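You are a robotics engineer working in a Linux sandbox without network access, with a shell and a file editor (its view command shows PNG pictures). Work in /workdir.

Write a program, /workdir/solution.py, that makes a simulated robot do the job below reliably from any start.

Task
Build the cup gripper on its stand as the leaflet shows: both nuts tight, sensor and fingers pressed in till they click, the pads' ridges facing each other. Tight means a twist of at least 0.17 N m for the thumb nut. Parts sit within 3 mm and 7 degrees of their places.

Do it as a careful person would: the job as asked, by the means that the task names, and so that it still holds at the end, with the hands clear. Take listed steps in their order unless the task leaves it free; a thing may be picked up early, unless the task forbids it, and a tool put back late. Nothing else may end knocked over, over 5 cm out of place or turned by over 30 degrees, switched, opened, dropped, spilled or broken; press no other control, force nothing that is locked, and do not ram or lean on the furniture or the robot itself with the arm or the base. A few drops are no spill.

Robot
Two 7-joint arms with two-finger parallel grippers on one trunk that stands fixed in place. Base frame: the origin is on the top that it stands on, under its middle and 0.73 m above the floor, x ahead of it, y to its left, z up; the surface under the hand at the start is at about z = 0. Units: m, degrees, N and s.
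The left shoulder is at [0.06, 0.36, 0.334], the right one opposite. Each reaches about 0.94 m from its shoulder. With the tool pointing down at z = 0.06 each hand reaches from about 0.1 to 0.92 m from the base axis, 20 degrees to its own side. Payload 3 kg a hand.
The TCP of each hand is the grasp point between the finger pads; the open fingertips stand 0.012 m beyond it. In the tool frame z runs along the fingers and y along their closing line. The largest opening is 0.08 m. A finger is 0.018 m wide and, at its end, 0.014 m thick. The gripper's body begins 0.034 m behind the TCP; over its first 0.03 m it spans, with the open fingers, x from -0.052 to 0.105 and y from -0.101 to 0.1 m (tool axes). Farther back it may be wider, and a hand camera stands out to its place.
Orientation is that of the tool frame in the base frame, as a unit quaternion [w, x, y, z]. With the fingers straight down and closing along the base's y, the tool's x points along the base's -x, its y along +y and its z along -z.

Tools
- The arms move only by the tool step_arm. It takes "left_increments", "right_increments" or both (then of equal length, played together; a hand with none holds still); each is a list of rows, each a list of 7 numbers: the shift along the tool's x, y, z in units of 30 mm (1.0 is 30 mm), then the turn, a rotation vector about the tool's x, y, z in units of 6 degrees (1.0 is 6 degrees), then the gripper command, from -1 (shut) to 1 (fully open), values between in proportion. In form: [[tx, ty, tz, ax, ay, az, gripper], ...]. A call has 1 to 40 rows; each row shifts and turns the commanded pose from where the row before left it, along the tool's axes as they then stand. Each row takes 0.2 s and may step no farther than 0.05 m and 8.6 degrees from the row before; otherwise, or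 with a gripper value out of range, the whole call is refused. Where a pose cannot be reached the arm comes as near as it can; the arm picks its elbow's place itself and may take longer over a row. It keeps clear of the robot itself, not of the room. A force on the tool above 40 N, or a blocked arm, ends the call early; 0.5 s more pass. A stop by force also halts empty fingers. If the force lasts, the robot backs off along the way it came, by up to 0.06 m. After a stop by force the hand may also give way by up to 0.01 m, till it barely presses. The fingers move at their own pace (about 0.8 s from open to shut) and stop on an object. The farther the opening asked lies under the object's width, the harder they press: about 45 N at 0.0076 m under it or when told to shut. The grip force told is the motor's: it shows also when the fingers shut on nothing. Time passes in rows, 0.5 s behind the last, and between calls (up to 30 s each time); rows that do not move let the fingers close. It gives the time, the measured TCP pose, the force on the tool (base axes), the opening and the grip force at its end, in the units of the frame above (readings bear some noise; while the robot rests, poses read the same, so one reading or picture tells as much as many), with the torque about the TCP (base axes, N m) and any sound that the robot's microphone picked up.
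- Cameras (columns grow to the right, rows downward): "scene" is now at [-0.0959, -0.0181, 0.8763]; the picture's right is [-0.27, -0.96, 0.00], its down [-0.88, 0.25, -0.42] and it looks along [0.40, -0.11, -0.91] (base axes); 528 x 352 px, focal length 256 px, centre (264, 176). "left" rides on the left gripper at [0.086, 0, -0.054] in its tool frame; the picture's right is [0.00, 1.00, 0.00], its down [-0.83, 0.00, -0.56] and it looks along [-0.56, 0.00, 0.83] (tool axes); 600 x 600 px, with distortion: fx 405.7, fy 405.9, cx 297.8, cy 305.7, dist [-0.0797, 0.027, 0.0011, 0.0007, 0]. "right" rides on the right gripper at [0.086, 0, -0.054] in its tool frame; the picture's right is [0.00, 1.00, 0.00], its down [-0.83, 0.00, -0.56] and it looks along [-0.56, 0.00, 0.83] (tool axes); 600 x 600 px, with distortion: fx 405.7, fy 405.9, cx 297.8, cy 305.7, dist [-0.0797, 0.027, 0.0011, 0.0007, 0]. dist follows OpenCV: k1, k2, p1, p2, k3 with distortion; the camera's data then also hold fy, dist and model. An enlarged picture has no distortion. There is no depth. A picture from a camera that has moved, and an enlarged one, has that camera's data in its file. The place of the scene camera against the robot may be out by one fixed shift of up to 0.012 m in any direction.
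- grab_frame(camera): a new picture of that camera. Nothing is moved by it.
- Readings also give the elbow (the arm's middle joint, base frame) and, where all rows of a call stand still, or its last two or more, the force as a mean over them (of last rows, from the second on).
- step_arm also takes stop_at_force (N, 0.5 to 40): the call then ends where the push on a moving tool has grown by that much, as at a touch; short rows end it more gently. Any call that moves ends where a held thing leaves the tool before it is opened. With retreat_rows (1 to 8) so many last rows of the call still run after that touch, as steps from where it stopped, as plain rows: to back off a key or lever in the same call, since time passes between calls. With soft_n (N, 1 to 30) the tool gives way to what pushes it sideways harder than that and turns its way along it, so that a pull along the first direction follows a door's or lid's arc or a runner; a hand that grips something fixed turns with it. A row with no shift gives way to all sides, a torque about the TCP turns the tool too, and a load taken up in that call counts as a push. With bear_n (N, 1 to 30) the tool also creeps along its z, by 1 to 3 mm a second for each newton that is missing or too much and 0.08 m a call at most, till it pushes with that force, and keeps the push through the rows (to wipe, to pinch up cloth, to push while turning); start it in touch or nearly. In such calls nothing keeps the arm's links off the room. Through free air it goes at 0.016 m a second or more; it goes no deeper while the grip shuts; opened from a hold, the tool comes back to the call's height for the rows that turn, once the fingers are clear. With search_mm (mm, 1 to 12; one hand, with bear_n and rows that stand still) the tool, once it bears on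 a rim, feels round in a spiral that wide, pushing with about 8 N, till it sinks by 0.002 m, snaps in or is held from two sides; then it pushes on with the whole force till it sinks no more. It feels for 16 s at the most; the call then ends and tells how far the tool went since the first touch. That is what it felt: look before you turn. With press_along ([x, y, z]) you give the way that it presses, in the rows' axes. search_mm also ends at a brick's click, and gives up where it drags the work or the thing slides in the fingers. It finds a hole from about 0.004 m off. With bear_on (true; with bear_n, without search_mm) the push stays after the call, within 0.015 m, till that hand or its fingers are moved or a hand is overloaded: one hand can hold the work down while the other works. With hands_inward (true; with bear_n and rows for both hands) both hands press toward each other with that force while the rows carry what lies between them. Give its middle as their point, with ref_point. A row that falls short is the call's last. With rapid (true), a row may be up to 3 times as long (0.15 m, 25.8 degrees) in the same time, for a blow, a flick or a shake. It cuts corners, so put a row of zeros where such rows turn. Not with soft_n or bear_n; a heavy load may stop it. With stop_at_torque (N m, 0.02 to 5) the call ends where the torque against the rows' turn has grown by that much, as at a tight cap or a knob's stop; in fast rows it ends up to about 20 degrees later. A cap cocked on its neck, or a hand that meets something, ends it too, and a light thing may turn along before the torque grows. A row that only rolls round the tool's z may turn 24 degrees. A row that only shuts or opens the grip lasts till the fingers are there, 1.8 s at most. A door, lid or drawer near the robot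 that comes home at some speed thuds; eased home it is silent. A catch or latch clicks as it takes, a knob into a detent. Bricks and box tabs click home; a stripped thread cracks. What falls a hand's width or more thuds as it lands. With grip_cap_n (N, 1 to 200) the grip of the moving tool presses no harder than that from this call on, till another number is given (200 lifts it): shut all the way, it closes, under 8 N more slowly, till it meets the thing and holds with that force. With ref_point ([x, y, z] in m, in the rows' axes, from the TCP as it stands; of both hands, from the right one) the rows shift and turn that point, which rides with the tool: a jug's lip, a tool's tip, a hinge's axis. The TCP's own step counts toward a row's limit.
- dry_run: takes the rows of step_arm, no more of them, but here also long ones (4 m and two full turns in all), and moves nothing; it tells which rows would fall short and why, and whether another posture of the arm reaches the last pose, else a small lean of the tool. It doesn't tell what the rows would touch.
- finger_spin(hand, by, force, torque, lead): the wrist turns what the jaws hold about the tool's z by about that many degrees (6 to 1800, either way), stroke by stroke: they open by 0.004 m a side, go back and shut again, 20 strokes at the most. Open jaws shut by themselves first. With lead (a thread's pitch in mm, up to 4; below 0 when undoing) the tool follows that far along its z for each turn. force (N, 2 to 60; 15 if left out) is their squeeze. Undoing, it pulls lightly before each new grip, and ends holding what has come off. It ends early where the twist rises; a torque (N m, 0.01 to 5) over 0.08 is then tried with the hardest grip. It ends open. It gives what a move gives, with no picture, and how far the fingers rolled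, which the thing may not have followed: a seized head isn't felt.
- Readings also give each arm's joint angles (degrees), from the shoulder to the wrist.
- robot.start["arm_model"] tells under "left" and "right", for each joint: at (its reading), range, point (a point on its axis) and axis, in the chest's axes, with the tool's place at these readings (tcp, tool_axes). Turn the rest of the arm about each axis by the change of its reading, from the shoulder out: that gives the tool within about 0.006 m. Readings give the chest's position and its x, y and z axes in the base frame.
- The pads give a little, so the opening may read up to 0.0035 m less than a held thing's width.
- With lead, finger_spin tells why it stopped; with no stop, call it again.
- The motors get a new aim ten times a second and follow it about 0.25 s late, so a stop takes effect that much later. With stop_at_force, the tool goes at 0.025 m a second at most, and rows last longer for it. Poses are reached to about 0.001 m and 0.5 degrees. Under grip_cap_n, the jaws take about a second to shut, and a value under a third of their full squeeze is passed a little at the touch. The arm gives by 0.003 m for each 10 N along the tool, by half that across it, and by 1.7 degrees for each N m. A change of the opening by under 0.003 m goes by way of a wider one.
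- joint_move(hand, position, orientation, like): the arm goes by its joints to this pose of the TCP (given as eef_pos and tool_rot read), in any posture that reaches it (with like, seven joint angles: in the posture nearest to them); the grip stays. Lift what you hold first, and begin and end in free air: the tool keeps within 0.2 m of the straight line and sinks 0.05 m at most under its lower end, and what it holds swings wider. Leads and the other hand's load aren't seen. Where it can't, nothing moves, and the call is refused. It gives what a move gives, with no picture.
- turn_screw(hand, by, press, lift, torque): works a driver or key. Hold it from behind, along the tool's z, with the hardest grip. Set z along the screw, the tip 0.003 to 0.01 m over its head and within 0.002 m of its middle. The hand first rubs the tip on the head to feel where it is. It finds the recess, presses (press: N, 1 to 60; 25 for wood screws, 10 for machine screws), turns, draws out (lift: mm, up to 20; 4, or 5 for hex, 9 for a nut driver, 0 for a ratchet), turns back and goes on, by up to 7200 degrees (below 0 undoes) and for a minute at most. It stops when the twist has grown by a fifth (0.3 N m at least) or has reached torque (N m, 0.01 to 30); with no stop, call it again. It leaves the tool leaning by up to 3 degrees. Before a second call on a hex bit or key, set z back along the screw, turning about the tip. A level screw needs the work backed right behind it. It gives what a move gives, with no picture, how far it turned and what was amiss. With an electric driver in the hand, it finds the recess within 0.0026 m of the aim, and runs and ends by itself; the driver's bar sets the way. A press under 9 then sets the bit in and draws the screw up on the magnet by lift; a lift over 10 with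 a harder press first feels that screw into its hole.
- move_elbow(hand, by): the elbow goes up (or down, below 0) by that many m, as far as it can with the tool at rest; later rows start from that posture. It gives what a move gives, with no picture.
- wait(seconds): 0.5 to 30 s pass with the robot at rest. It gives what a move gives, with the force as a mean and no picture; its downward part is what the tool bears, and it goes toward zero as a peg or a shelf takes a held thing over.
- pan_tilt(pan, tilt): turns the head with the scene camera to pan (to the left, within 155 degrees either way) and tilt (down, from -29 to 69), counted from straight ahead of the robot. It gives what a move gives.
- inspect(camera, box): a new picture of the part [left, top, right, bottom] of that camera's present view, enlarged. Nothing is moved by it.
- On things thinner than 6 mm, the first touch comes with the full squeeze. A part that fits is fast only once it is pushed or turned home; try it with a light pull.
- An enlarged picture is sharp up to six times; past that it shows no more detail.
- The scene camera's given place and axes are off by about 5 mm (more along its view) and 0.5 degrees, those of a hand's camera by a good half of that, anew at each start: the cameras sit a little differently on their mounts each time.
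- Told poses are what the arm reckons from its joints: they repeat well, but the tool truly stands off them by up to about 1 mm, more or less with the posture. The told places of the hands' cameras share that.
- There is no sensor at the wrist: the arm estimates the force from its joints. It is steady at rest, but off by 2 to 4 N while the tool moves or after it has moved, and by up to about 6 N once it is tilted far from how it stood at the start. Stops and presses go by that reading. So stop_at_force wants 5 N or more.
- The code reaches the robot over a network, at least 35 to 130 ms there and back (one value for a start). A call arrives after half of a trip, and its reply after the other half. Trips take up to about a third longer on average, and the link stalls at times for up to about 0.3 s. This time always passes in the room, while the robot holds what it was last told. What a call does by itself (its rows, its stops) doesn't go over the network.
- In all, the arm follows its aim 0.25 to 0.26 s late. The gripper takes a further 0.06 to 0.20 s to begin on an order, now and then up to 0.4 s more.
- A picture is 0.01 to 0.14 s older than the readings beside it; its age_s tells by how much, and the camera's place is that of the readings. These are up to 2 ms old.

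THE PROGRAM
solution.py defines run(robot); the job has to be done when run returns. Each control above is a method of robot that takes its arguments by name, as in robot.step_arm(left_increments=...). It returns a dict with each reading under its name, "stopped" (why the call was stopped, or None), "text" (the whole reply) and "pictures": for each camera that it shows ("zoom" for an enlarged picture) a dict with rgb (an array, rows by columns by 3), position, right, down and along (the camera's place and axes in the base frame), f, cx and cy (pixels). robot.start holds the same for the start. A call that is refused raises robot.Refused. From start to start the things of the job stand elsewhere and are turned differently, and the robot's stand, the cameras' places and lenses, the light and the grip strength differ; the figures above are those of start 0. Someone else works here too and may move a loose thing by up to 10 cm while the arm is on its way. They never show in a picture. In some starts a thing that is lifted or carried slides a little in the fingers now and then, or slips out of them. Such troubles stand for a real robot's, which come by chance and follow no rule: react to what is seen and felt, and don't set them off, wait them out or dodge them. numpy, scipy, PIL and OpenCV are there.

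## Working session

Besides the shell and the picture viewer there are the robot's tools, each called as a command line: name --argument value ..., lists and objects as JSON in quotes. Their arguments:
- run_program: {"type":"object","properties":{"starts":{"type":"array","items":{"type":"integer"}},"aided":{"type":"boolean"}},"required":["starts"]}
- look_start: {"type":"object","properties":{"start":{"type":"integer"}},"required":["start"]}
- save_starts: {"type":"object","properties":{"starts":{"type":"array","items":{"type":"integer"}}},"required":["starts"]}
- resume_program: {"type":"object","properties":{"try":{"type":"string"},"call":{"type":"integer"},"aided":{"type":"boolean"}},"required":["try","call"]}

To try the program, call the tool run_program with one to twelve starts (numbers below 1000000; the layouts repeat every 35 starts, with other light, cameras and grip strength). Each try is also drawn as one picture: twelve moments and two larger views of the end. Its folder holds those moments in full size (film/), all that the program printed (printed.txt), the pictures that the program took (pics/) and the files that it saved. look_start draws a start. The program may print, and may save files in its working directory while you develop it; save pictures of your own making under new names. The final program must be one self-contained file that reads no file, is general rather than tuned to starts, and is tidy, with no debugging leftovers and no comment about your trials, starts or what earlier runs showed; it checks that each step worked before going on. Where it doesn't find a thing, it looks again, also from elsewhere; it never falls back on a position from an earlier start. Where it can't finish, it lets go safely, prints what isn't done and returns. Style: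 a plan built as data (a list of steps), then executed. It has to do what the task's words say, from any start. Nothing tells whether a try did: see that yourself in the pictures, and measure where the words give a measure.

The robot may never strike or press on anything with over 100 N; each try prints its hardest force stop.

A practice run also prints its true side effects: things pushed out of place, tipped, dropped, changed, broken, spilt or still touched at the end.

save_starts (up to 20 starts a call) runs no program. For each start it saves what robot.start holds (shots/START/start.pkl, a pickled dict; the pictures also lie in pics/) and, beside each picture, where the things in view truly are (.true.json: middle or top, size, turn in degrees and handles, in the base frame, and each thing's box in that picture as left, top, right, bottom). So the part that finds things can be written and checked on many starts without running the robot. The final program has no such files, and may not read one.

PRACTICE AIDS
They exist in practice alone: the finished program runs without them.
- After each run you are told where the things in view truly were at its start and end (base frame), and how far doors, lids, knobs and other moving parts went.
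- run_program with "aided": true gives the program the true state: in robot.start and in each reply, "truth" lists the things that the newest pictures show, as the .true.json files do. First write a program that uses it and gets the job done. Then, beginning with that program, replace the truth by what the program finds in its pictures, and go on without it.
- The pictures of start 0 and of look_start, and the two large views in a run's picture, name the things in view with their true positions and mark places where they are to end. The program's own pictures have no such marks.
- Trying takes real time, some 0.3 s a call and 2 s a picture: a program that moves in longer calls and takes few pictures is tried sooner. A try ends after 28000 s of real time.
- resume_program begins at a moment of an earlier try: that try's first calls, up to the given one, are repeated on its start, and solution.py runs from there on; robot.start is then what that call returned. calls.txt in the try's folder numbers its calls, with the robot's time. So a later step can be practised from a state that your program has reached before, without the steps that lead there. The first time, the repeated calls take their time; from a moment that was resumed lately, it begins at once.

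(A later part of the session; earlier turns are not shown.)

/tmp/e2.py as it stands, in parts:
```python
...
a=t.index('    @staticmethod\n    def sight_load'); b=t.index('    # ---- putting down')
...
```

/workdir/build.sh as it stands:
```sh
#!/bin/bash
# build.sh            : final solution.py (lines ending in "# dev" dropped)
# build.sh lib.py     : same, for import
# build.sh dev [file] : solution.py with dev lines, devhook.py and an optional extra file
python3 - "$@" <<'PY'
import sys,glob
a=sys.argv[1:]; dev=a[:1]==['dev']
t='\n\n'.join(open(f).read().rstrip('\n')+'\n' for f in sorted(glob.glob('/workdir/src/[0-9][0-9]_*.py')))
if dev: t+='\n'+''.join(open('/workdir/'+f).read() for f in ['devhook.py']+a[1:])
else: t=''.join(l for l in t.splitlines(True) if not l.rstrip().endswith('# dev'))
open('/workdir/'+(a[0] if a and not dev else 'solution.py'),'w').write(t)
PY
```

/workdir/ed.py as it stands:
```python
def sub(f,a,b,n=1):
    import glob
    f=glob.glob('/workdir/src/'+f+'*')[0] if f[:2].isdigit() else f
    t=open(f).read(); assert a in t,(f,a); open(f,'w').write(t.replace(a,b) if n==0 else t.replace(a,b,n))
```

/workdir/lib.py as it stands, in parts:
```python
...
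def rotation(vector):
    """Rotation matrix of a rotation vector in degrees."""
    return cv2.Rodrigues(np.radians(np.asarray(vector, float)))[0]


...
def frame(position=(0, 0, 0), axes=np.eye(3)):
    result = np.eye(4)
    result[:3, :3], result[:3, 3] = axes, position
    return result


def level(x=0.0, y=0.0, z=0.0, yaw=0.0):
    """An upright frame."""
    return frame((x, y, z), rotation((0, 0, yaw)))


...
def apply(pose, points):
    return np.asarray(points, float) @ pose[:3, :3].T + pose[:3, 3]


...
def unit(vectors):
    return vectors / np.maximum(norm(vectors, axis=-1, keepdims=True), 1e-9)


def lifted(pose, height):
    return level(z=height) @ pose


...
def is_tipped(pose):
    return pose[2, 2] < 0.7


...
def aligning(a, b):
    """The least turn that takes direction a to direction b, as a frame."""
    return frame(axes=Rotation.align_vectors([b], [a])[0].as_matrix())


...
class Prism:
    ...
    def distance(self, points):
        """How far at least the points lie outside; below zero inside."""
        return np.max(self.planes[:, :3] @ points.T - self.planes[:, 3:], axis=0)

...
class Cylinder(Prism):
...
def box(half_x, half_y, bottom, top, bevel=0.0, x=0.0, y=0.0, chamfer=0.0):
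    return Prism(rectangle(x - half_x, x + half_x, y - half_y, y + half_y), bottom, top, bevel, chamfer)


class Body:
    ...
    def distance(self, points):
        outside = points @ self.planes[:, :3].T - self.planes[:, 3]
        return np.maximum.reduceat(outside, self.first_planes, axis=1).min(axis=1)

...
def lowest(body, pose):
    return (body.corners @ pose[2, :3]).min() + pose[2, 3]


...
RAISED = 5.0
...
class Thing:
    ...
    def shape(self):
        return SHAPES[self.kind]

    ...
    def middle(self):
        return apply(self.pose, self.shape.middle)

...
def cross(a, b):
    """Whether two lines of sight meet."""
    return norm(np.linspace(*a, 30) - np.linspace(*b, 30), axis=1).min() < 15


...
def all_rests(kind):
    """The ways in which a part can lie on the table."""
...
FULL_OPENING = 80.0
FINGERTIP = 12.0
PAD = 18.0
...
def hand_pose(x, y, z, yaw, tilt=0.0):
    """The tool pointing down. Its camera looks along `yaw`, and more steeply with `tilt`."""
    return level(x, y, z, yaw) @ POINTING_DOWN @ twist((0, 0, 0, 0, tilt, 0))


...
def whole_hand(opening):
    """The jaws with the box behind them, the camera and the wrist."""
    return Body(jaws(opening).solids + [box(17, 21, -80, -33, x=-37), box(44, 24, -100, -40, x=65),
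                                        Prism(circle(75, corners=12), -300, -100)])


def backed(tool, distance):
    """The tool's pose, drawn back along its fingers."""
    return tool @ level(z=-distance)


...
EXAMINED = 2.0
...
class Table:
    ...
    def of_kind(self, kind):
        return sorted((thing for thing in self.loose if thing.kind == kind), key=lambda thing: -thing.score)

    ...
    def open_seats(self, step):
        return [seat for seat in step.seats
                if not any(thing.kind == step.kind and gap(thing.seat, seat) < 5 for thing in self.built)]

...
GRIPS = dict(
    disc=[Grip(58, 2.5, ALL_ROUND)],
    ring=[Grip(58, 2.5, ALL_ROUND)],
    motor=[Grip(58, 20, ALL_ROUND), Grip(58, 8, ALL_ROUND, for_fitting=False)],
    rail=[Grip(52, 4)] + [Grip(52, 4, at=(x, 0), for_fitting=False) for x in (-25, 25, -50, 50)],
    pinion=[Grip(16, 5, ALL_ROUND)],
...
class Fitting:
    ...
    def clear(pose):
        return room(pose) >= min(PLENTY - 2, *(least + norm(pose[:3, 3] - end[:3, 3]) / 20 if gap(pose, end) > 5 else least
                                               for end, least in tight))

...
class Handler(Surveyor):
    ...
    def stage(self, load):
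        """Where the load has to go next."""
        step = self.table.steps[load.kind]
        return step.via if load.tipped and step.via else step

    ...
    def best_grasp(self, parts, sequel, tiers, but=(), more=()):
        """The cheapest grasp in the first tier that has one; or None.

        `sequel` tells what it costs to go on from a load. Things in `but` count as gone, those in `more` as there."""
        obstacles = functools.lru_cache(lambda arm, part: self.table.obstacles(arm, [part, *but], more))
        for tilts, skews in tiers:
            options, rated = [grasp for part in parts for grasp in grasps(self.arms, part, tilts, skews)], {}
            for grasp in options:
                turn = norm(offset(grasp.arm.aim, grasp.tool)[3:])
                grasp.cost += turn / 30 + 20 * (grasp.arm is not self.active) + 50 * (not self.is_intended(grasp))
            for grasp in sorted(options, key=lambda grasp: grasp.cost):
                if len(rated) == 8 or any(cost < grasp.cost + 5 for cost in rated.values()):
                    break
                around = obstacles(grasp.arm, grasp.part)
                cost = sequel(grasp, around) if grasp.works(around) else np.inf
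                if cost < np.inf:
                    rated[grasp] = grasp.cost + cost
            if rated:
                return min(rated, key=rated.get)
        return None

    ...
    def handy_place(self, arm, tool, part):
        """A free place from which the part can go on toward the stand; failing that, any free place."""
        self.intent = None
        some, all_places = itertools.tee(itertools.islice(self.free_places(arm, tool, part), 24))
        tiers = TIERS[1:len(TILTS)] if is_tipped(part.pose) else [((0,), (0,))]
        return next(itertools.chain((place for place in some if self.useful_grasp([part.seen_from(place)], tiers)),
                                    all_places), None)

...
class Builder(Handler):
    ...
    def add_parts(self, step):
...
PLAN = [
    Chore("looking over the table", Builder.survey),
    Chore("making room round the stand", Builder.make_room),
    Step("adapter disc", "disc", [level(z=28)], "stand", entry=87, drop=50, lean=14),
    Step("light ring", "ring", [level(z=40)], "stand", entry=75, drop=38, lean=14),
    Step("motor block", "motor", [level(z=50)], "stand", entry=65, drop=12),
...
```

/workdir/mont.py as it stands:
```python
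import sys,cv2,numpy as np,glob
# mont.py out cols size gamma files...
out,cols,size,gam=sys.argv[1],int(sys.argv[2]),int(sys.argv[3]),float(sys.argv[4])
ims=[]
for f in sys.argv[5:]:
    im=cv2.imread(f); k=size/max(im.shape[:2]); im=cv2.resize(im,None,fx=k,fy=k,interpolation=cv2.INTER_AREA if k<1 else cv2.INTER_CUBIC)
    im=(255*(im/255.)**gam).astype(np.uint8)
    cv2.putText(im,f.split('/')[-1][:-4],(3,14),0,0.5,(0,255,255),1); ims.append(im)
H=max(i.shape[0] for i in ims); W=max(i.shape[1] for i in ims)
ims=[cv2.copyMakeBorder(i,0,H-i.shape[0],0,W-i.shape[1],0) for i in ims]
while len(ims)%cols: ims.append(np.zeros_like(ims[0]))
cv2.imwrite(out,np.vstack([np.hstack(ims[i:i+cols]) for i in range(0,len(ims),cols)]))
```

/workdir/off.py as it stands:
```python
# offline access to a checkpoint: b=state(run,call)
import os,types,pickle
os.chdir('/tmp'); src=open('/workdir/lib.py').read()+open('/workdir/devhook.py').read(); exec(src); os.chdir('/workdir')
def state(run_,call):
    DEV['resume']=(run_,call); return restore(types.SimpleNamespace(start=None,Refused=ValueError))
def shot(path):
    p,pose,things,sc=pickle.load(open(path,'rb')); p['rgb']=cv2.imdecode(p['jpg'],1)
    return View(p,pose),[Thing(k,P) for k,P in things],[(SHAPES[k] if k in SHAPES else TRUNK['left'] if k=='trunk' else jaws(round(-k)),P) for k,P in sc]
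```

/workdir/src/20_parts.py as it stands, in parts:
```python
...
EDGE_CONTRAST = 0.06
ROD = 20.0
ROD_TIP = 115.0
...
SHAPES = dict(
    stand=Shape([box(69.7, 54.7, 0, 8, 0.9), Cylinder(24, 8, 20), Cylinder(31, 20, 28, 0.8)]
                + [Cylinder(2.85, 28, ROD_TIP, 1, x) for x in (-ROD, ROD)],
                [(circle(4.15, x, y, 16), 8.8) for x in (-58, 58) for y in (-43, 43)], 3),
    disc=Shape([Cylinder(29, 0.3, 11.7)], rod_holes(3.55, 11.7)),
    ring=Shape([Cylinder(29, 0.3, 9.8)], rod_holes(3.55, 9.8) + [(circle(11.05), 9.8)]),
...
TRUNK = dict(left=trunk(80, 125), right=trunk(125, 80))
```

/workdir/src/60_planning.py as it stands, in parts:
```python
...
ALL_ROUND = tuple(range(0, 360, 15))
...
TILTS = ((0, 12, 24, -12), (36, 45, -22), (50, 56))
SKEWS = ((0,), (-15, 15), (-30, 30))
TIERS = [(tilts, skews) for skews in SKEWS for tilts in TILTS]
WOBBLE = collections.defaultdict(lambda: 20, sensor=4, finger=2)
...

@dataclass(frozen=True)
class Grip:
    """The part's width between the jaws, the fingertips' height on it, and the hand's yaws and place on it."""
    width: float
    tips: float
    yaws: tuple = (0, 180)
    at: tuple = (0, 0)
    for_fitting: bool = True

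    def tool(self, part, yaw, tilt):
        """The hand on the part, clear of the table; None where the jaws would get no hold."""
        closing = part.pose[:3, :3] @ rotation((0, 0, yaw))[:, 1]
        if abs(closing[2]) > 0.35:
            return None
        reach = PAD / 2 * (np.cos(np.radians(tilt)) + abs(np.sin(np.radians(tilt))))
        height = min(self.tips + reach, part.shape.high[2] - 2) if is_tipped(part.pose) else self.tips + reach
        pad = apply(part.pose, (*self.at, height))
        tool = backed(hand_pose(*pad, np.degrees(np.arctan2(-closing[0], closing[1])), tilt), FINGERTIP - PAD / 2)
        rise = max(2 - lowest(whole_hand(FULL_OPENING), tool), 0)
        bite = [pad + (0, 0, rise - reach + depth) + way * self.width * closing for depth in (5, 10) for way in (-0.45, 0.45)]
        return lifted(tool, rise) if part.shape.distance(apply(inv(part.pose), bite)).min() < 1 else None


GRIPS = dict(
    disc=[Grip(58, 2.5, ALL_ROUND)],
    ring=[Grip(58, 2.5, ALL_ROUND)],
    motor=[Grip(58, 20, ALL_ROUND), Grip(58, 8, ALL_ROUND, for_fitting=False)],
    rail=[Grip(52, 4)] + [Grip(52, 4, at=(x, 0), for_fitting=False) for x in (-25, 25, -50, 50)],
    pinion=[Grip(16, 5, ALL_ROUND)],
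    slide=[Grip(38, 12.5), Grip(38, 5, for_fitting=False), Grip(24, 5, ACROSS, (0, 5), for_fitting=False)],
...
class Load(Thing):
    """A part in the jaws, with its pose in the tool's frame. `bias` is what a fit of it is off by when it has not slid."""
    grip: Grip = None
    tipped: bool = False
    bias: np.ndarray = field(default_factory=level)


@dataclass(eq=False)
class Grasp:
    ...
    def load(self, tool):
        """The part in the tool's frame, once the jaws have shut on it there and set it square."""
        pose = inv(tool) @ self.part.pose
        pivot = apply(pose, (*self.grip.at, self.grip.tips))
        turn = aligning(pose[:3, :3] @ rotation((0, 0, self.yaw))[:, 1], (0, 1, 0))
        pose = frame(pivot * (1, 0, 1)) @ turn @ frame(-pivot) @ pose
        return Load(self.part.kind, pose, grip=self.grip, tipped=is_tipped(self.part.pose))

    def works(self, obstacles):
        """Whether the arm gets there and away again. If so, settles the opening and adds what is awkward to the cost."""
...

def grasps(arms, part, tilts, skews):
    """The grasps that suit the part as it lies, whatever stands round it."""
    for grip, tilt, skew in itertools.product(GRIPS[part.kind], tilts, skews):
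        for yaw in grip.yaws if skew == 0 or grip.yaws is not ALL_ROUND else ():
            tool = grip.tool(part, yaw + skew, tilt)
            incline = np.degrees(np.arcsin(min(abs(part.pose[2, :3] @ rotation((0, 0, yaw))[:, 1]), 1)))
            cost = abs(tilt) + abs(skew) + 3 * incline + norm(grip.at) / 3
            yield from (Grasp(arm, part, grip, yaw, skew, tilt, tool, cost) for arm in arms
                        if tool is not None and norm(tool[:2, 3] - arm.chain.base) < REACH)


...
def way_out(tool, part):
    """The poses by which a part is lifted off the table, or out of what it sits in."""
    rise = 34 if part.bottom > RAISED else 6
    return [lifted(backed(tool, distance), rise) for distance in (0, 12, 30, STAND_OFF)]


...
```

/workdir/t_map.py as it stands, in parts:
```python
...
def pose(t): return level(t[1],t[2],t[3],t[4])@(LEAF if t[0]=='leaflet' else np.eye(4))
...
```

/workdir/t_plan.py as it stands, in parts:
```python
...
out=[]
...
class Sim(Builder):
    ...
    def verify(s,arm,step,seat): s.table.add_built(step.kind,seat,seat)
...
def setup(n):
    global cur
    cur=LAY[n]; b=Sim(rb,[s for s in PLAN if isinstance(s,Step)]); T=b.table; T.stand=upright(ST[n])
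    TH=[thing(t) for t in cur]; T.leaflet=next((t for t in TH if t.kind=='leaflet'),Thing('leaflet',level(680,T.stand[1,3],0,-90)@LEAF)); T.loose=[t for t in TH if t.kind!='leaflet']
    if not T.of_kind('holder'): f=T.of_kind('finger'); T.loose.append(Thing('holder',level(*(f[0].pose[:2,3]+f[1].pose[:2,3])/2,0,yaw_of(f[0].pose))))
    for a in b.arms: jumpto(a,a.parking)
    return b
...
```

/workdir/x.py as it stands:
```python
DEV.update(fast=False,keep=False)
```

```bash
cd /workdir; export OMP_NUM_THREADS=1; cat > t_mc.py <<'E'
# offline Monte Carlo of dropped parts: python3 t_mc.py first last
from t_plan import *
KINDS=[s.kind for s in PLAN if isinstance(s,Step) for _ in s.seats]
def case(seed):
    R=np.random.default_rng(seed); n=int(R.integers(35)); idx=seed%len(KINDS); kind=KINDS[idx]
    b=setup(n); T=b.table
    for k in KINDS[:idx]:
        st=T.steps[k]; b.verify(None,st,T.open_seats(st)[0])
        if T.of_kind(k): T.loose.remove(T.of_kind(k)[0])
    if not T.of_kind(kind): return None
    p=T.of_kind(kind)[0]; T.loose.remove(p); T.loose=[t for t in T.loose if t.kind!=kind]
    st=T.steps[kind]
    while len(T.open_seats(st))>1: b.verify(None,st,T.open_seats(st)[-1])
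    T.expected[kind]=1
    mode=['origin','way','stand'][R.choice(3,p=(.4,.3,.3))]; rests=all_rests(kind); sh=SHAPES[kind]
    for _ in range(300):
        c={'origin':p.middle[:2]+R.normal(0,25,2),'way':p.middle[:2]+(T.stand[:2,3]-p.middle[:2])*R.uniform(0,.8)+R.normal(0,40,2),'stand':T.stand[:2,3]+R.normal(0,75,2)}[mode]
        r=rests[R.integers(len(rests))]; r=level(yaw=R.uniform(0,360))@r; r=frame(np.r_[c-apply(r,sh.middle)[:2],0])@r
        loc=apply(inv(T.stand),[*c,0]); plate=abs(loc[0])<66 and abs(loc[1])<51
        t=Thing(kind,lifted(r,8.05*plate),EXAMINED)
        if all(o.shape.distance(apply(inv(o.pose),t.cloud)).min()>-.01 and sh.distance(apply(inv(t.pose),o.cloud)).min()>-.01 for o in T.loose+T.assembly+[T.leaflet]) and TRUNK['left'].distance(t.cloud).min()>0: break
    else: return None
    T.loose.append(t); b.active=min(b.arms,key=lambda a:norm(a.chain.base-c))
    return b,st,t,'%d L%d %s %s%s at(%d,%d) rel(%d,%d) up%s'%(seed,n,kind,mode,'+plate'*int(plate),*c,*loc[:2],np.round(t.pose[2,:3],1))
if __name__=='__main__':
  seeds=range(int(sys.argv[1]),int(sys.argv[2]),int(sys.argv[3])) if sys.argv[1]!='-' else map(int,sys.argv[2:])
  for seed in seeds:
    c=case(seed)
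    if not c: continue
    b,st,t,name=c; out.clear(); t0=time.time()
    try: b.add_parts(st); res='ok  '
    except Setback as e: res='FAIL'; out.append(str(e))
    print(res,name,'%ds'%(time.time()-t0),' | '.join(out),flush=True)
E
python3 - <<'E'
import sys; sys.path.insert(0,'/workdir')
from off import *
for k in GRIPS: print(k,[tuple(np.round(r[2,:3],2)) for r in all_rests(k)])
E
nohup python3 t_mc.py 0 300 1 > mc1.txt 2>&1 &
echo "DEV.update(fast=False,keep=False,resume=('031_start123',857),until='finger',most=2)" > x.py; ./build.sh dev x.py; sleep 45; cat mc1.txt | cut -c1-220
```

```text
disc [(np.float64(0.95), np.float64(0.32), np.float64(0.0)), (np.float64(0.0), np.float64(0.0), np.float64(1.0))]
ring [(np.float64(0.95), np.float64(0.32), np.float64(0.0)), (np.float64(0.0), np.float64(0.0), np.float64(1.0))]
motor [(np.float64(-0.38), np.float64(0.43), np.float64(-0.82)), (np.float64(0.07), np.float64(1.0), np.float64(-0.0)), (np.float64(0.0), np.float64(0.0), np.float64(1.0)), (np.float64(-0.0), np.float64(0.0), np.float64(-1.0))]
rail [(np.float64(0.0), np.float64(0.0), np.float64(1.0)), (np.float64(0.99), np.float64(0.0), np.float64(0.12)), (np.float64(0.0), np.float64(1.0), np.float64(0.0)), (np.float64(-1.0), np.float64(0.0), np.float64(0.0)), (np.float64(-0.0), np.float64(0.0), np.float64(-1.0))]
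pinion [(np.float64(-0.71), np.float64(-0.71), np.float64(0.0)), (np.float64(0.0), np.float64(0.0), np.float64(1.0))]
slide [(np.float64(0.0), np.float64(0.0), np.float64(1.0)), (np.float64(1.0), np.float64(0.0), np.float64(0.0)), (np.float64(0.0), np.float64(1.0), np.float64(0.0)), (np.float64(-0.39), np.float64(-0.92), np.float64(-0.0)), (np.float64(-0.18), np.float64(0.0), np.float64(-0.98))]
stop [(np.float64(0.0), np.float64(1.0), np.float64(0.0)), (np.float64(0.0), np.float64(0.0), np.float64(1.0)), (np.float64(-1.0), np.float64(0.0), np.float64(0.0))]
cover [(np.float64(0.0), np.float64(-1.0), np.float64(0.0)), (np.float64(1.0), np.float64(0.0), np.float64(0.0)), (np.float64(0.0), np.float64(0.0), np.float64(1.0))]
nut [(np.float64(-0.62), np.float64(0.06), np.float64(0.78)), (np.float64(-1.0), np.float64(0.1), np.float64(0.0)), (np.float64(-0.0), np.float64(0.0), np.float64(-1.0)), (np.float64(0.0), np.float64(0.0), np.float64(1.0))]
sensor [(np.float64(-0.88), np.float64(0.47), np.float64(0.0)), (np.float64(0.0), np.float64(0.0), np.float64(1.0)), (np.float64(-0.0), np.float64(0.0), np.float64(-1.0))]
finger [(np.float64(0.0), np.float64(1.0), np.float64(-0.07)), (np.float64(-0.0), np.float64(0.0), np.float64(-1.0)), (np.float64(1.0), np.float64(0.0), np.float64(-0.07)), (np.float64(0.0), np.float64(0.0), np.float64(1.0))]
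pad [(np.float64(0.0), np.float64(0.0), np.float64(1.0)), (np.float64(-1.0), np.float64(0.0), np.float64(0.0)), (np.float64(0.0), np.float64(1.0), np.float64(0.0)), (np.float64(0.0), np.float64(-1.0), np.float64(0.0)), (np.float64(-0.0), np.float64(0.0), np.float64(-1.0)), (np.float64(1.0), np.float64(0.0), np.float64(0.0))]
ok   0 L29 disc origin at(197,-151) rel(-105,164) up[0. 0. 1.] 1s 
ok   1 L16 ring stand at(104,-192) rel(-141,203) up[0.9 0.3 0. ] 3s ring(100,-195)r t45 s0 | PUT ring(100,-195)r t45 s0->(200,120) z1.0
ok   2 L29 motor origin at(125,-82) rel(-34,234) up[ 0.1  1.  -0. ] 8s PUT motor(144,-96)l t0 s0->(320,-240) z0.0 | PUT motor(339,-254)l t0 s0->(440,240) z1.0
ok   3 L28 rail origin at(246,25) rel(-108,92) up[1.  0.  0.1] 3s PUT rail(243,16)l t12 s0->(290,330) z1.0
ok   4 L25 pinion way at(350,73) rel(121,7) up[-0.7 -0.7  0. ] 4s pinion(345,72)l t45 s0 | PUT pinion(345,72)l t45 s0->(440,180) z1.0
FAIL 5 L23 slide stand at(227,145) rel(-5,129) up[-0.4 -0.9 -0. ] 4s !toothed slides: no way to take the part was found | no way to take the part was found
ok   6 L15 slide origin at(152,83) rel(-67,204) up[0. 1. 0.] 3s PUT slide(141,117)r t0 s0->(200,0) z0.0 | PUT slide(173,23)l t22 s0->(200,0) z1.0
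ok   7 L33 stop stand at(458,112) rel(-37,-100) up[0. 0. 1.] 0s 
ok   8 L25 stop stand at(425,23) rel(71,-67) up[0. 1. 0.] 2s stop(423,12)l t36 s0 | PUT stop(423,12)l t36 s0->(470,120) z1.0
ok   9 L14 cover origin at(460,176) rel(126,-102) up[0. 0. 1.] 0s 
ok   10 L27 nut origin at(377,-135) rel(-285,-18) up[0. 0. 1.] 0s 
ok   11 L4 nut way at(265,-69) rel(-120,97) up[-0.6  0.1  0.8] 2s nut(269,-65)r t36 s0
```

resume_program --try "031_start123" --call 857

```text
start 123: the program ran to its end; ended at 1264 s after 80 calls; force stops 0; side effects: none; picture: runs/032_start123/film.png
truly, at the start (base frame, m): adapter disc middle [0.223, -0.009, 0.006], turned -51.0 degrees; light ring middle [0.175, 0.158, 0.005], turned -42.0 degrees; motor block middle [0.302, 0.45, 0.024], turned 113.0 degrees; rail housing middle [0.279, 0.308, 0.009], turned 94.0 degrees; cover plate middle [0.435, 0.07, 0.005], turned -173.0 degrees; pinion middle [0.501, 0.052, 0.005], turned 147.0 degrees; toothed slide middle [0.333, -0.117, 0.011], turned 83.0 degrees; cup pad middle [0.339, -0.327, 0.017], turned -105.0 degrees; toothed slide middle [0.366, -0.449, 0.011], turned 111.0 degrees; cup pad middle [0.212, -0.142, 0.017], turned -151.0 degrees; gripper finger middle [0.425, -0.161, 0.048], turned -90.0 degrees; gripper finger middle [0.425, -0.285, 0.048], turned -90.0 degrees; cup sensor middle [0.485, -0.204, 0.007], turned 78.0 degrees; leaflet middle [0.64, 0.049, 0.133], turned -93.0 degrees; parts holder middle [0.425, -0.223, 0.012], turned -90.0 degrees
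truly, at the end (base frame, m): motor block middle [0.31, 0.049, 0.074], turned 90.0 degrees; rail housing middle [0.309, 0.05, 0.089], turned 90.0 degrees; cover plate middle [0.31, 0.05, 0.103], turned 90.0 degrees; pinion middle [0.31, 0.049, 0.093], turned -121.0 degrees; toothed slide middle [0.31, 0.066, 0.099], turned 90.0 degrees; end stop middle [0.31, -0.022, 0.099], turned -90.0 degrees; cup pad middle [0.339, -0.327, 0.017], turned -105.0 degrees; toothed slide middle [0.309, 0.034, 0.099], turned -90.0 degrees; end stop middle [0.309, 0.121, 0.099], turned 89.0 degrees; cup pad middle [0.212, -0.142, 0.017], turned -151.0 degrees; thumb nut middle [0.31, 0.03, 0.116], turned -91.0 degrees; thumb nut middle [0.31, 0.07, 0.116], turned -142.0 degrees; gripper finger middle [0.425, -0.285, 0.048], turned -90.0 degrees; cup sensor middle [0.31, 0.05, 0.117], turned -117.0 degrees; leaflet middle [0.64, 0.049, 0.133], turned -93.0 degrees; parts holder middle [0.425, -0.223, 0.012], turned -90.0 degrees
```

```bash
cd /workdir; grep -v "  #" runs/032_start123/log.txt | cut -c1-200 | head -50; ls runs/032_start123/*.jpg; wc -l mc1.txt; grep -c FAIL mc1.txt
```

```text
   0 == checkpoint sensor call 857
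   0 grasp right sensor(521,-257,-146|0.60) [538 -283 16 yaw -56 tilt 45] 0 28.0 121
1197   close 0.88 [ 0.16  0.05  0.02 -0.05 -0.   -0.  ] 0.86
1199   took shut [ 0.    0.08  0.17 -0.08  0.    0.  ] w 12.7 bias [ 0.41 -0.01 -0.    0.   -0.12 -0.  ] 0.82
1203   load [-0.18 -0.02  0.15 -0.01 -0.05  0.03] 0.84
1203   fitting [  0.   0. 102.  -0.] 6.0 60
1214   load [-0.39  0.03  0.44 -0.03 -0.17  0.01] 0.83
1218   load [ 0.02 -0.02  0.12  0.01 -0.02  0.01] 0.96
1218   sight cover [310.23  50.38  -0.32  90.19] off seat [ 0.62 -0.29 -0.18] 0.77
1219    miss [0.21 0.37 0.16]
1220   entered [0.01 0.07 6.46] [-0.1  1.6  3.9]
1220   lowered [0.01 0.07 6.46] [-0.1  1.6  3.9]
1221 == checkpoint lowered call 893
1225 == checkpoint sensor call 896
1225 grasp right sensor(310,50,90|2.00) [310 50 134 yaw 90 tilt 0] 0 28.0 59
1238   close 0.79 [ 0.08 -0.   -0.14 -0.   -0.    0.  ] 0.95
1240   took shut [-0.15  0.11  0.   -0.   -0.   -0.  ] w 13.0 bias [ 0.06 -0.   -0.   -0.01 -0.12  0.  ] 0.87
1245   load [-0.22 -0.04  0.08  0.14 -0.59  0.  ] 0.9
1245   fitting [  0.   0. 100.  -0.] 0.0 0
1250   load [-0.2  -0.03  0.08  0.15 -0.57  0.  ] 0.91
1254   load [-0.1  -0.02  0.02  0.09 -0.99  0.  ] 0.9
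1254   sight cover [309.95  50.41  -0.46  90.22] off seat [ 0.2  -0.3  -0.19] 0.95
1255    miss [ 0.35 -0.2   0.72]
1257   entered [ 0.35 -0.4   3.92] [ 0.5 -1.1  2. ]
1258    EXTRA step_arm {'heard': 'snap'}
1258   lowered [ 0.05 -0.1   0.92] [-1.5 -3.   3.2]
1259 == checkpoint lowered call 932
1263   seat [ 0.65 -0.33  0.26  0.04  0.05  0.  ] 0.94 stand [310.14  50.    -0.14  90.22]
1263 == checkpoint finger call 937
1263 end 937
runs/032_start123/o001_round_.jpg
runs/032_start123/o002_first_sensor.jpg
runs/032_start123/o003_second_sensor.jpg
runs/032_start123/o004_held_sensor.jpg
runs/032_start123/o005_load_sensor.jpg
runs/032_start123/o006_load_sensor.jpg
runs/032_start123/o007_aside_.jpg
runs/032_start123/o008_load_sensor.jpg
runs/032_start123/o009_hover_cover.jpg
runs/032_start123/o010_round_.jpg
runs/032_start123/o011_first_sensor.jpg
runs/032_start123/o012_second_sensor.jpg
runs/032_start123/o013_held_sensor.jpg
runs/032_start123/o014_load_sensor.jpg
runs/032_start123/o015_load_sensor.jpg
runs/032_start123/o016_aside_.jpg
runs/032_start123/o017_load_sensor.jpg
runs/032_start123/o018_hover_cover.jpg
runs/032_start123/o019_seat_sensor.jpg
46 mc1.txt
8
```

```bash
cd /workdir; python3 mont.py /tmp/m.jpg 3 480 1 runs/032_start123/o00{4,7,9}*.jpg runs/032_start123/o01{0,1,9}*.jpg; ps aux | grep t_mc | head -3; tail -35 mc1.txt | cut -c1-260
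```

```text
agent    13748  0.0  0.0   4320  2644 ?        S    06:21   0:00 grep t_mc
ok   11 L4 nut way at(265,-69) rel(-120,97) up[-0.6  0.1  0.8] 2s nut(269,-65)r t36 s0
FAIL 12 L21 sensor stand at(260,38) rel(-8,99) up[-0.9  0.5  0. ] 18s !cup sensor: no way to take the part was found | no way to take the part was found
FAIL 13 L31 finger stand at(502,265) rel(114,-146) up[ 0.   1.  -0.1] 0s !fingers: no way to take the part was found | no way to take the part was found
ok   14 L5 finger origin at(390,-177) rel(-327,-32) up[0. 0. 1.] 0s 
ok   15 L32 pad stand at(419,-159) rel(-108,-60) up[-0.  0. -1.] 10s PUT pad(422,-160)r t22 s0->(440,-270) z-0.0 | PUT pad(437,-286)l t12 s0->(440,150) z1.0
ok   16 L18 pad way at(240,-72) rel(-126,73) up[-1.  0.  0.] 2s PUT pad(248,-57)r t12 s0->(290,-150) z1.0
ok   17 L25 disc origin at(425,346) rel(394,-68) up[0. 0. 1.] 1s 
ok   18 L31 ring stand at(320,-16) rel(-167,37) up[0. 0. 1.] 1s 
ok   19 L20 motor stand at(386,-138) rel(-88,-24) up[-0.  0. -1.] 16s PUT motor(386,-138)r t12 s0->(350,-270) z0.0 | PUT motor(341,-247)l t0 s0->(200,-210) z1.0
ok   20 L31 rail way+plate at(405,208) rel(58,-49) up[1.  0.  0.1] 3s PUT rail(399,216)l t12 s0->(320,360) z1.0
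ok   21 L10 pinion way at(263,24) rel(75,95) up[0. 0. 1.] 1s 
FAIL 22 L26 slide origin at(329,-120) rel(-107,-17) up[1. 0. 0.] 21s !toothed slides: no way to take the part was found | no way to take the part was found
FAIL 23 L1 slide way at(169,126) rel(23,194) up[-0.4 -0.9 -0. ] 1s !toothed slides: no way to take the part was found | no way to take the part was found
ok   24 L13 stop way at(372,140) rel(191,-10) up[0. 1. 0.] 1s PUT stop(383,137)r t22 s0->(350,150) z1.0
ok   25 L17 stop origin at(304,54) rel(207,57) up[0. 1. 0.] 0s PUT stop(293,55)l t22 s0->(350,60) z1.0
ok   26 L30 cover origin at(648,394) rel(343,-287) up[1. 0. 0.] 3s PUT cover(651,398)l t0 s0->(440,240) z0.0 | PUT cover(444,242)r t22 s0->(290,270) z1.0
ok   27 L0 nut origin at(475,-153) rel(-4,-114) up[-0.  0. -1.] 51s PUT nut(475,-153)r t12 s0->(470,30) z-1.0 | PUT nut(470,30)r t22 s0->(470,60) z-0.0 | PUT nut(466,67)r t22 s0->(470,30) z1.0
ok   28 L23 nut stand at(268,182) rel(31,88) up[0. 0. 1.] 3s 
ok   29 L32 sensor way at(182,-147) rel(-96,176) up[-0.9  0.5  0. ] 13s PUT sensor(173,-160)l t0 s0->(200,-180) z0.0 | sensor(199,-195)r t45 s0 | perched drop 5 lean 45
FAIL 30 L3 finger way+plate at(405,88) rel(-12,-45) up[ 0.   1.  -0.1] 7s !fingers: no way to take the part was found | no way to take the part was found
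ok   31 L19 finger origin at(498,-272) rel(-322,-136) up[ 0.   1.  -0.1] 3s PUT pad(537,-271)r t0 s0->(560,-180) z1.0 | finger(494,-237)r t56 s0 | PUT finger(494,-237)r t56 s0->(560,-270) z1.0
ok   32 L30 pad way at(264,-27) rel(-79,95) up[0. 0. 1.] 0s 
ok   33 L30 pad way at(147,-58) rel(-110,212) up[ 0. -1.  0.] 1s PUT pad(147,-41)l t12 s0->(290,-180) z1.0
ok   34 L2 disc stand at(494,-60) rel(-21,-130) up[0. 0. 1.] 1s 
ok   35 L3 ring way at(372,345) rel(244,-12) up[0.9 0.3 0. ] 3s ring(374,349)l t45 s0 | PUT ring(374,349)l t45 s0->(470,270) z1.0
ok   36 L13 motor origin at(201,33) rel(84,159) up[-0.4  0.4 -0.8] 6s PUT motor(187,32)r t0 s0->(470,150) z0.0 | PUT motor(481,128)r t0 s0->(500,120) z1.0
ok   37 L5 rail way at(340,279) rel(129,17) up[-1.  0.  0.] 4s PUT rail(344,271)r t12 s0->(260,-240) z1.0
ok   38 L8 pinion origin at(249,49) rel(3,112) up[-0.7 -0.7  0. ] 10s PUT pinion(253,52)r t0 s0->(230,210) z0.0 | PUT pinion(225,211)r t22 s0->(200,210) z1.0
FAIL 39 L34 slide way at(246,-71) rel(-118,110) up[1. 0. 0.] 12s !toothed slides: no way to take the part was found | no way to take the part was found
ok   40 L19 slide way at(383,-123) rel(-173,-21) up[0. 0. 1.] 2s PUT slide(367,-153)r t0 s0->(350,-150) z1.0
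ok   41 L23 stop stand at(269,50) rel(-101,88) up[-1.  0.  0.] 4s PUT stop(277,57)r t12 s0->(260,-30) z1.0
ok   42 L3 stop way at(356,327) rel(225,2) up[-1.  0.  0.] 4s PUT stop(367,323)r t12 s0->(320,-120) z1.0
ok   43 L17 cover origin at(497,-75) rel(77,-135) up[1. 0. 0.] 2s PUT cover(492,-74)r t0 s0->(440,60) z-0.0 | PUT cover(435,61)r t22 s0->(470,60) z1.0
ok   44 L23 nut origin at(191,128) rel(-22,166) up[-0.6  0.1  0.8] 3s PUT nut(195,131)r t0 s0->(290,-60) z1.0
FAIL 45 L32 nut way at(373,-171) rel(-120,-14) up[-0.6  0.1  0.8] 6s !thumb nuts: no way to take the part was found | no way to take the part was found
```

View /tmp/m.jpg

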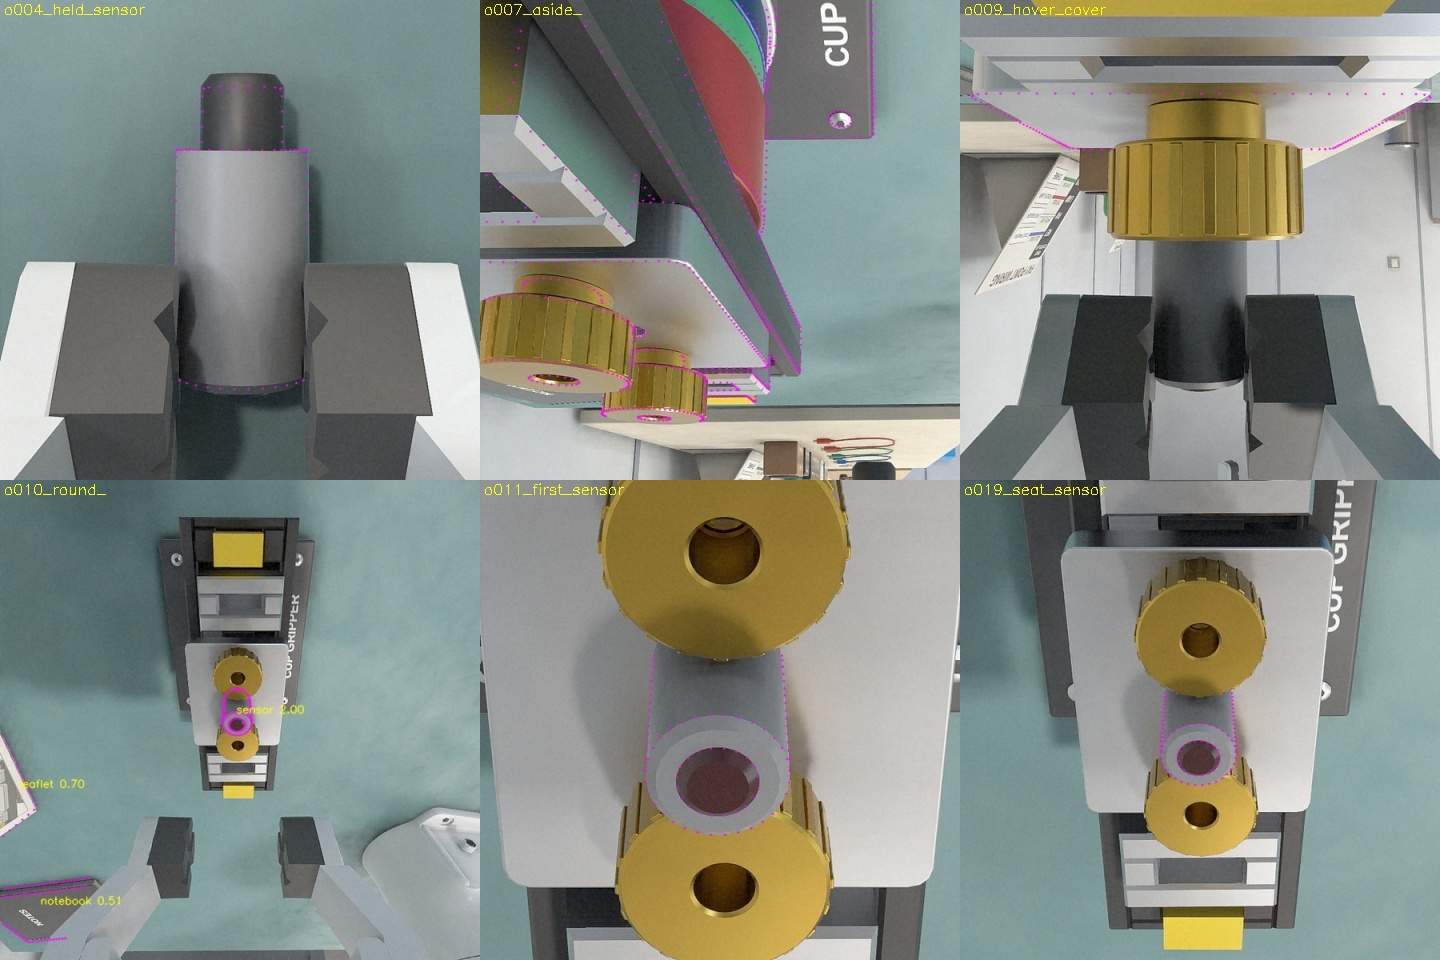

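```bash
cd /workdir; export OMP_NUM_THREADS=1; pkill -f t_mc.py; cat > /tmp/a.py <<'E'
import faulthandler,sys; sys.path.insert(0,'/workdir'); faulthandler.dump_traceback_later(70,exit=True)
from t_mc import *
b,st,t,name=case(46); print(name,flush=True)
import threading
threading.Timer(65,lambda:print(out,flush=True)).start()
b.add_parts(st)
E
python3 /tmp/a.py 2>&1 | cut -c1-400 | head -40; tail -5 /tmp/log.txt
```

```text
46 L17 sensor origin at(517,-40) rel(112,-155) up[-0.  0. -1.]
[]
Timeout (0:01:10)!
Thread 0x00007faafe8b9780 (most recent call first):
  File "<string>", line 216 in distance
  File "<string>", line 219 in holds
  File "<string>", line 1458 in works
  File "<string>", line 1871 in best_grasp
  File "<string>", line 1890 in useful_grasp
  File "<string>", line 2017 in <genexpr>
  File "<string>", line 2017 in handy_place
  File "<string>", line 2026 in put_down
  File "<string>", line 2331 in advance
  File "<string>", line 2345 in <lambda>
  File "/workdir/t_plan.py", line 33 in attempt
  File "<string>", line 2345 in add_parts
  File "/tmp/a.py", line 6 in <module>
```

```bash
cd /workdir; export OMP_NUM_THREADS=1; cp -r src src_v8; python3 - <<'E'
from ed import sub
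sub('60','''@dataclass(frozen=True)
class Grip:
    """The part's width between the jaws, the fingertips' height on it, and the hand's yaws and place on it."""
    width: float
    tips: float
    yaws: tuple = (0, 180)
    at: tuple = (0, 0)
    for_fitting: bool = True

    def tool(self, part, yaw, tilt):
        """The hand on the part, clear of the table; None where the jaws would get no hold."""
        closing = part.pose[:3, :3] @ rotation((0, 0, yaw))[:, 1]
        if abs(closing[2]) > 0.35:
            return None
        reach = PAD / 2 * (np.cos(np.radians(tilt)) + abs(np.sin(np.radians(tilt))))
        height = min(self.tips + reach, part.shape.high[2] - 2) if is_tipped(part.pose) else self.tips + reach
        pad = apply(part.pose, (*self.at, height))
        tool = backed(hand_pose(*pad, np.degrees(np.arctan2(-closing[0], closing[1])), tilt), FINGERTIP - PAD / 2)
        rise = max(2 - lowest(whole_hand(FULL_OPENING), tool), 0)
        bite = [pad + (0, 0, rise - reach + depth) + way * self.width * closing for depth in (5, 10) for way in (-0.45, 0.45)]
        return lifted(tool, rise) if part.shape.distance(apply(inv(part.pose), bite)).min() < 1 else None
''','''@dataclass(frozen=True)
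class Grip:
    """The part's width between the jaws, the fingertips' height on it, and the hand's yaws and place on it.

    They are told in the part's frame, or in other `axes` that are fixed in it."""
    width: float
    tips: float
    yaws: tuple = (0, 180)
    at: tuple = (0, 0)
    for_fitting: bool = True
    axes: np.ndarray = field(default_factory=level)

    def closing(self, pose, yaw):
        """The direction in which the jaws close on a part at that pose."""
        return (pose @ self.axes @ level(yaw=yaw))[:3, 1]

    def tool(self, part, yaw, tilt):
        """The hand on the part, clear of what it lies on; None where the jaws would get no hold."""
        closing, pose = self.closing(part.pose, yaw), part.pose @ self.axes
        if abs(closing[2]) > STEEPEST_CLOSING:
            return None
        reach = PAD / 2 * (np.cos(np.radians(tilt)) + abs(np.sin(np.radians(tilt))))
        height = min(self.tips + reach, part.shape.high[2] - 2) if is_tipped(pose) else self.tips + reach
        pad = apply(pose, (*self.at, height))
        tool = backed(hand_pose(*pad, np.degrees(np.arctan2(-closing[0], closing[1])), tilt), FINGERTIP - PAD / 2)
        rise = max(2 - lowest(whole_hand(FULL_OPENING), tool), part.bottom + 1.7 - pad[2] + reach, 0)
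        bite = [pad + (0, 0, rise - reach + depth) + way * self.width * closing for depth in (5, 10) for way in (-0.45, 0.45)]
        return lifted(tool, rise) if part.shape.distance(apply(inv(part.pose), bite)).min() < 1 else None
''')
sub('60','TIERS = [(tilts, skews) for skews in SKEWS for tilts in TILTS]','''Tier = collections.namedtuple("Tier", "tilts skews spare", defaults=((0,), False))
TIERS = [Tier(tilts, skews, spare) for skews in SKEWS for spare in (False, True) for tilts in TILTS]
STEEPEST_CLOSING = 0.45''')
sub('60','''        pivot = apply(pose, (*self.grip.at, self.grip.tips))
        turn = aligning(pose[:3, :3] @ rotation((0, 0, self.yaw))[:, 1], (0, 1, 0))
        pose = frame(pivot * (1, 0, 1)) @ turn @ frame(-pivot) @ pose
        return Load(self.part.kind, pose, grip=self.grip, tipped=is_tipped(self.part.pose))
''','''        pivot = apply(pose @ self.grip.axes, (*self.grip.at, self.grip.tips))
        pose = frame(pivot * (1, 0, 1)) @ aligning(self.grip.closing(pose, self.yaw), (0, 1, 0)) @ frame(-pivot) @ pose
        return Load(self.part.kind, pose, grip=self.grip, lay=self.part.pose)
''')
sub('60','''    """A part in the jaws, with its pose in the tool's frame. `bias` is what a fit of it is off by when it has not slid."""
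    grip: Grip = None
    tipped: bool = False
''','''    """A part in the jaws, with its pose in the tool's frame.

    `lay` is the pose in which it was found, and `bias` is what a fit of it is off by when it has not slid."""
    grip: Grip = None
    lay: np.ndarray = None
''')
sub('72','load.tipped and','is_tipped(load.lay) and')
sub('60','''def grasps(arms, part, tilts, skews):
    """The grasps that suit the part as it lies, whatever stands round it."""
    for grip, tilt, skew in itertools.product(GRIPS[part.kind], tilts, skews):
        for yaw in grip.yaws if skew == 0 or grip.yaws is not ALL_ROUND else ():
            tool = grip.tool(part, yaw + skew, tilt)
            incline = np.degrees(np.arcsin(min(abs(part.pose[2, :3] @ rotation((0, 0, yaw))[:, 1]), 1)))
''','''def spare_grips(part):
    """Grips for moving a part however it lies: across each of its axes that is about level, at places all along it."""
    closings, up = list(part.pose[:3, :3].T), (0, 0, 1)
    if isinstance(part.shape.solids[0], Cylinder):
        closings[:2] = [unit(np.cross(closings[2], up))] * is_tipped(part.pose)
    for closing in (closing for closing in closings if abs(closing[2]) < STEEPEST_CLOSING):
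        along = unit(np.cross(closing, up))
        axes = frame(part.middle, np.c_[along, closing, np.cross(along, closing)])
        cloud = apply(inv(axes), part.cloud)
        first, last = cloud[:, 0].min(), cloud[:, 0].max()
        for x in np.linspace(first + 3, last - 3, 2 + int((last - first) / 14)):
            strip = cloud[abs(cloud[:, 0] - x) < PAD / 2]
            tips = max(strip[:, 2].max() - 12, strip[:, 2].min())
            across = strip[strip[:, 2] > tips + 1, 1]
            if len(across):
                yield Grip(np.ptp(across), tips, at=(x, (across.min() + across.max()) / 2), for_fitting=False,
                           axes=inv(part.pose) @ axes)


def grasps(arms, part, tier):
    """The grasps that suit the part as it lies, whatever stands round it."""
    for grip, tilt, skew in itertools.product(spare_grips(part) if tier.spare else GRIPS[part.kind], tier.tilts, tier.skews):
        for yaw in grip.yaws if skew == 0 or grip.yaws is not ALL_ROUND else ():
            tool = grip.tool(part, yaw + skew, tilt)
            incline = np.degrees(np.arcsin(min(abs(grip.closing(part.pose, yaw)[2]), 1)))
''')
sub('60','rise = 34 if part.bottom > RAISED else 6','rise = 34 if part.bottom > PLATE + 1.5 and not is_tipped(part.pose) else 6')
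sub('20','ROD = 20.0','PLATE = 8.0\nROD = 20.0')
sub('20','box(69.7, 54.7, 0, 8, 0.9), Cylinder(24, 8, 20)','box(69.7, 54.7, 0, PLATE, 0.9), Cylinder(24, PLATE, 20)')
sub('72','''        for tilts, skews in tiers:
            options, rated = [grasp for part in parts for grasp in grasps(self.arms, part, tilts, skews)], {}''','''        for tier in tiers:
            options, rated = [grasp for part in parts for grasp in grasps(self.arms, part, tier)], {}''')
sub('72','''                cost = sequel(grasp, around) if grasp.works(around) else np.inf
                if cost < np.inf:
''','''                cost = sequel(grasp, around) if grasp.works(around) else np.inf
                if cost < np.inf:
''')
sub('72','[((0,), (0,))]','[Tier((0,))]')
E
grep -n "def setting" -A24 src/60_planning.py | head -5; sed -n '/^def setting/,/return None/p' src/60_planning.py | wc -l
```

```text
194:def setting(load):
195-    """How to set the load on the table as nearly upright as can be: the tool's pose, and the part once it is at rest.
196-
197-    Where the hand cannot lean far enough, the part is left to rock over the last few degrees by itself."""
198-    erect, wobble = np.degrees(np.arctan2(load.pose[0, 2], -load.pose[2, 2])), WOBBLE[load.kind]
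20
```

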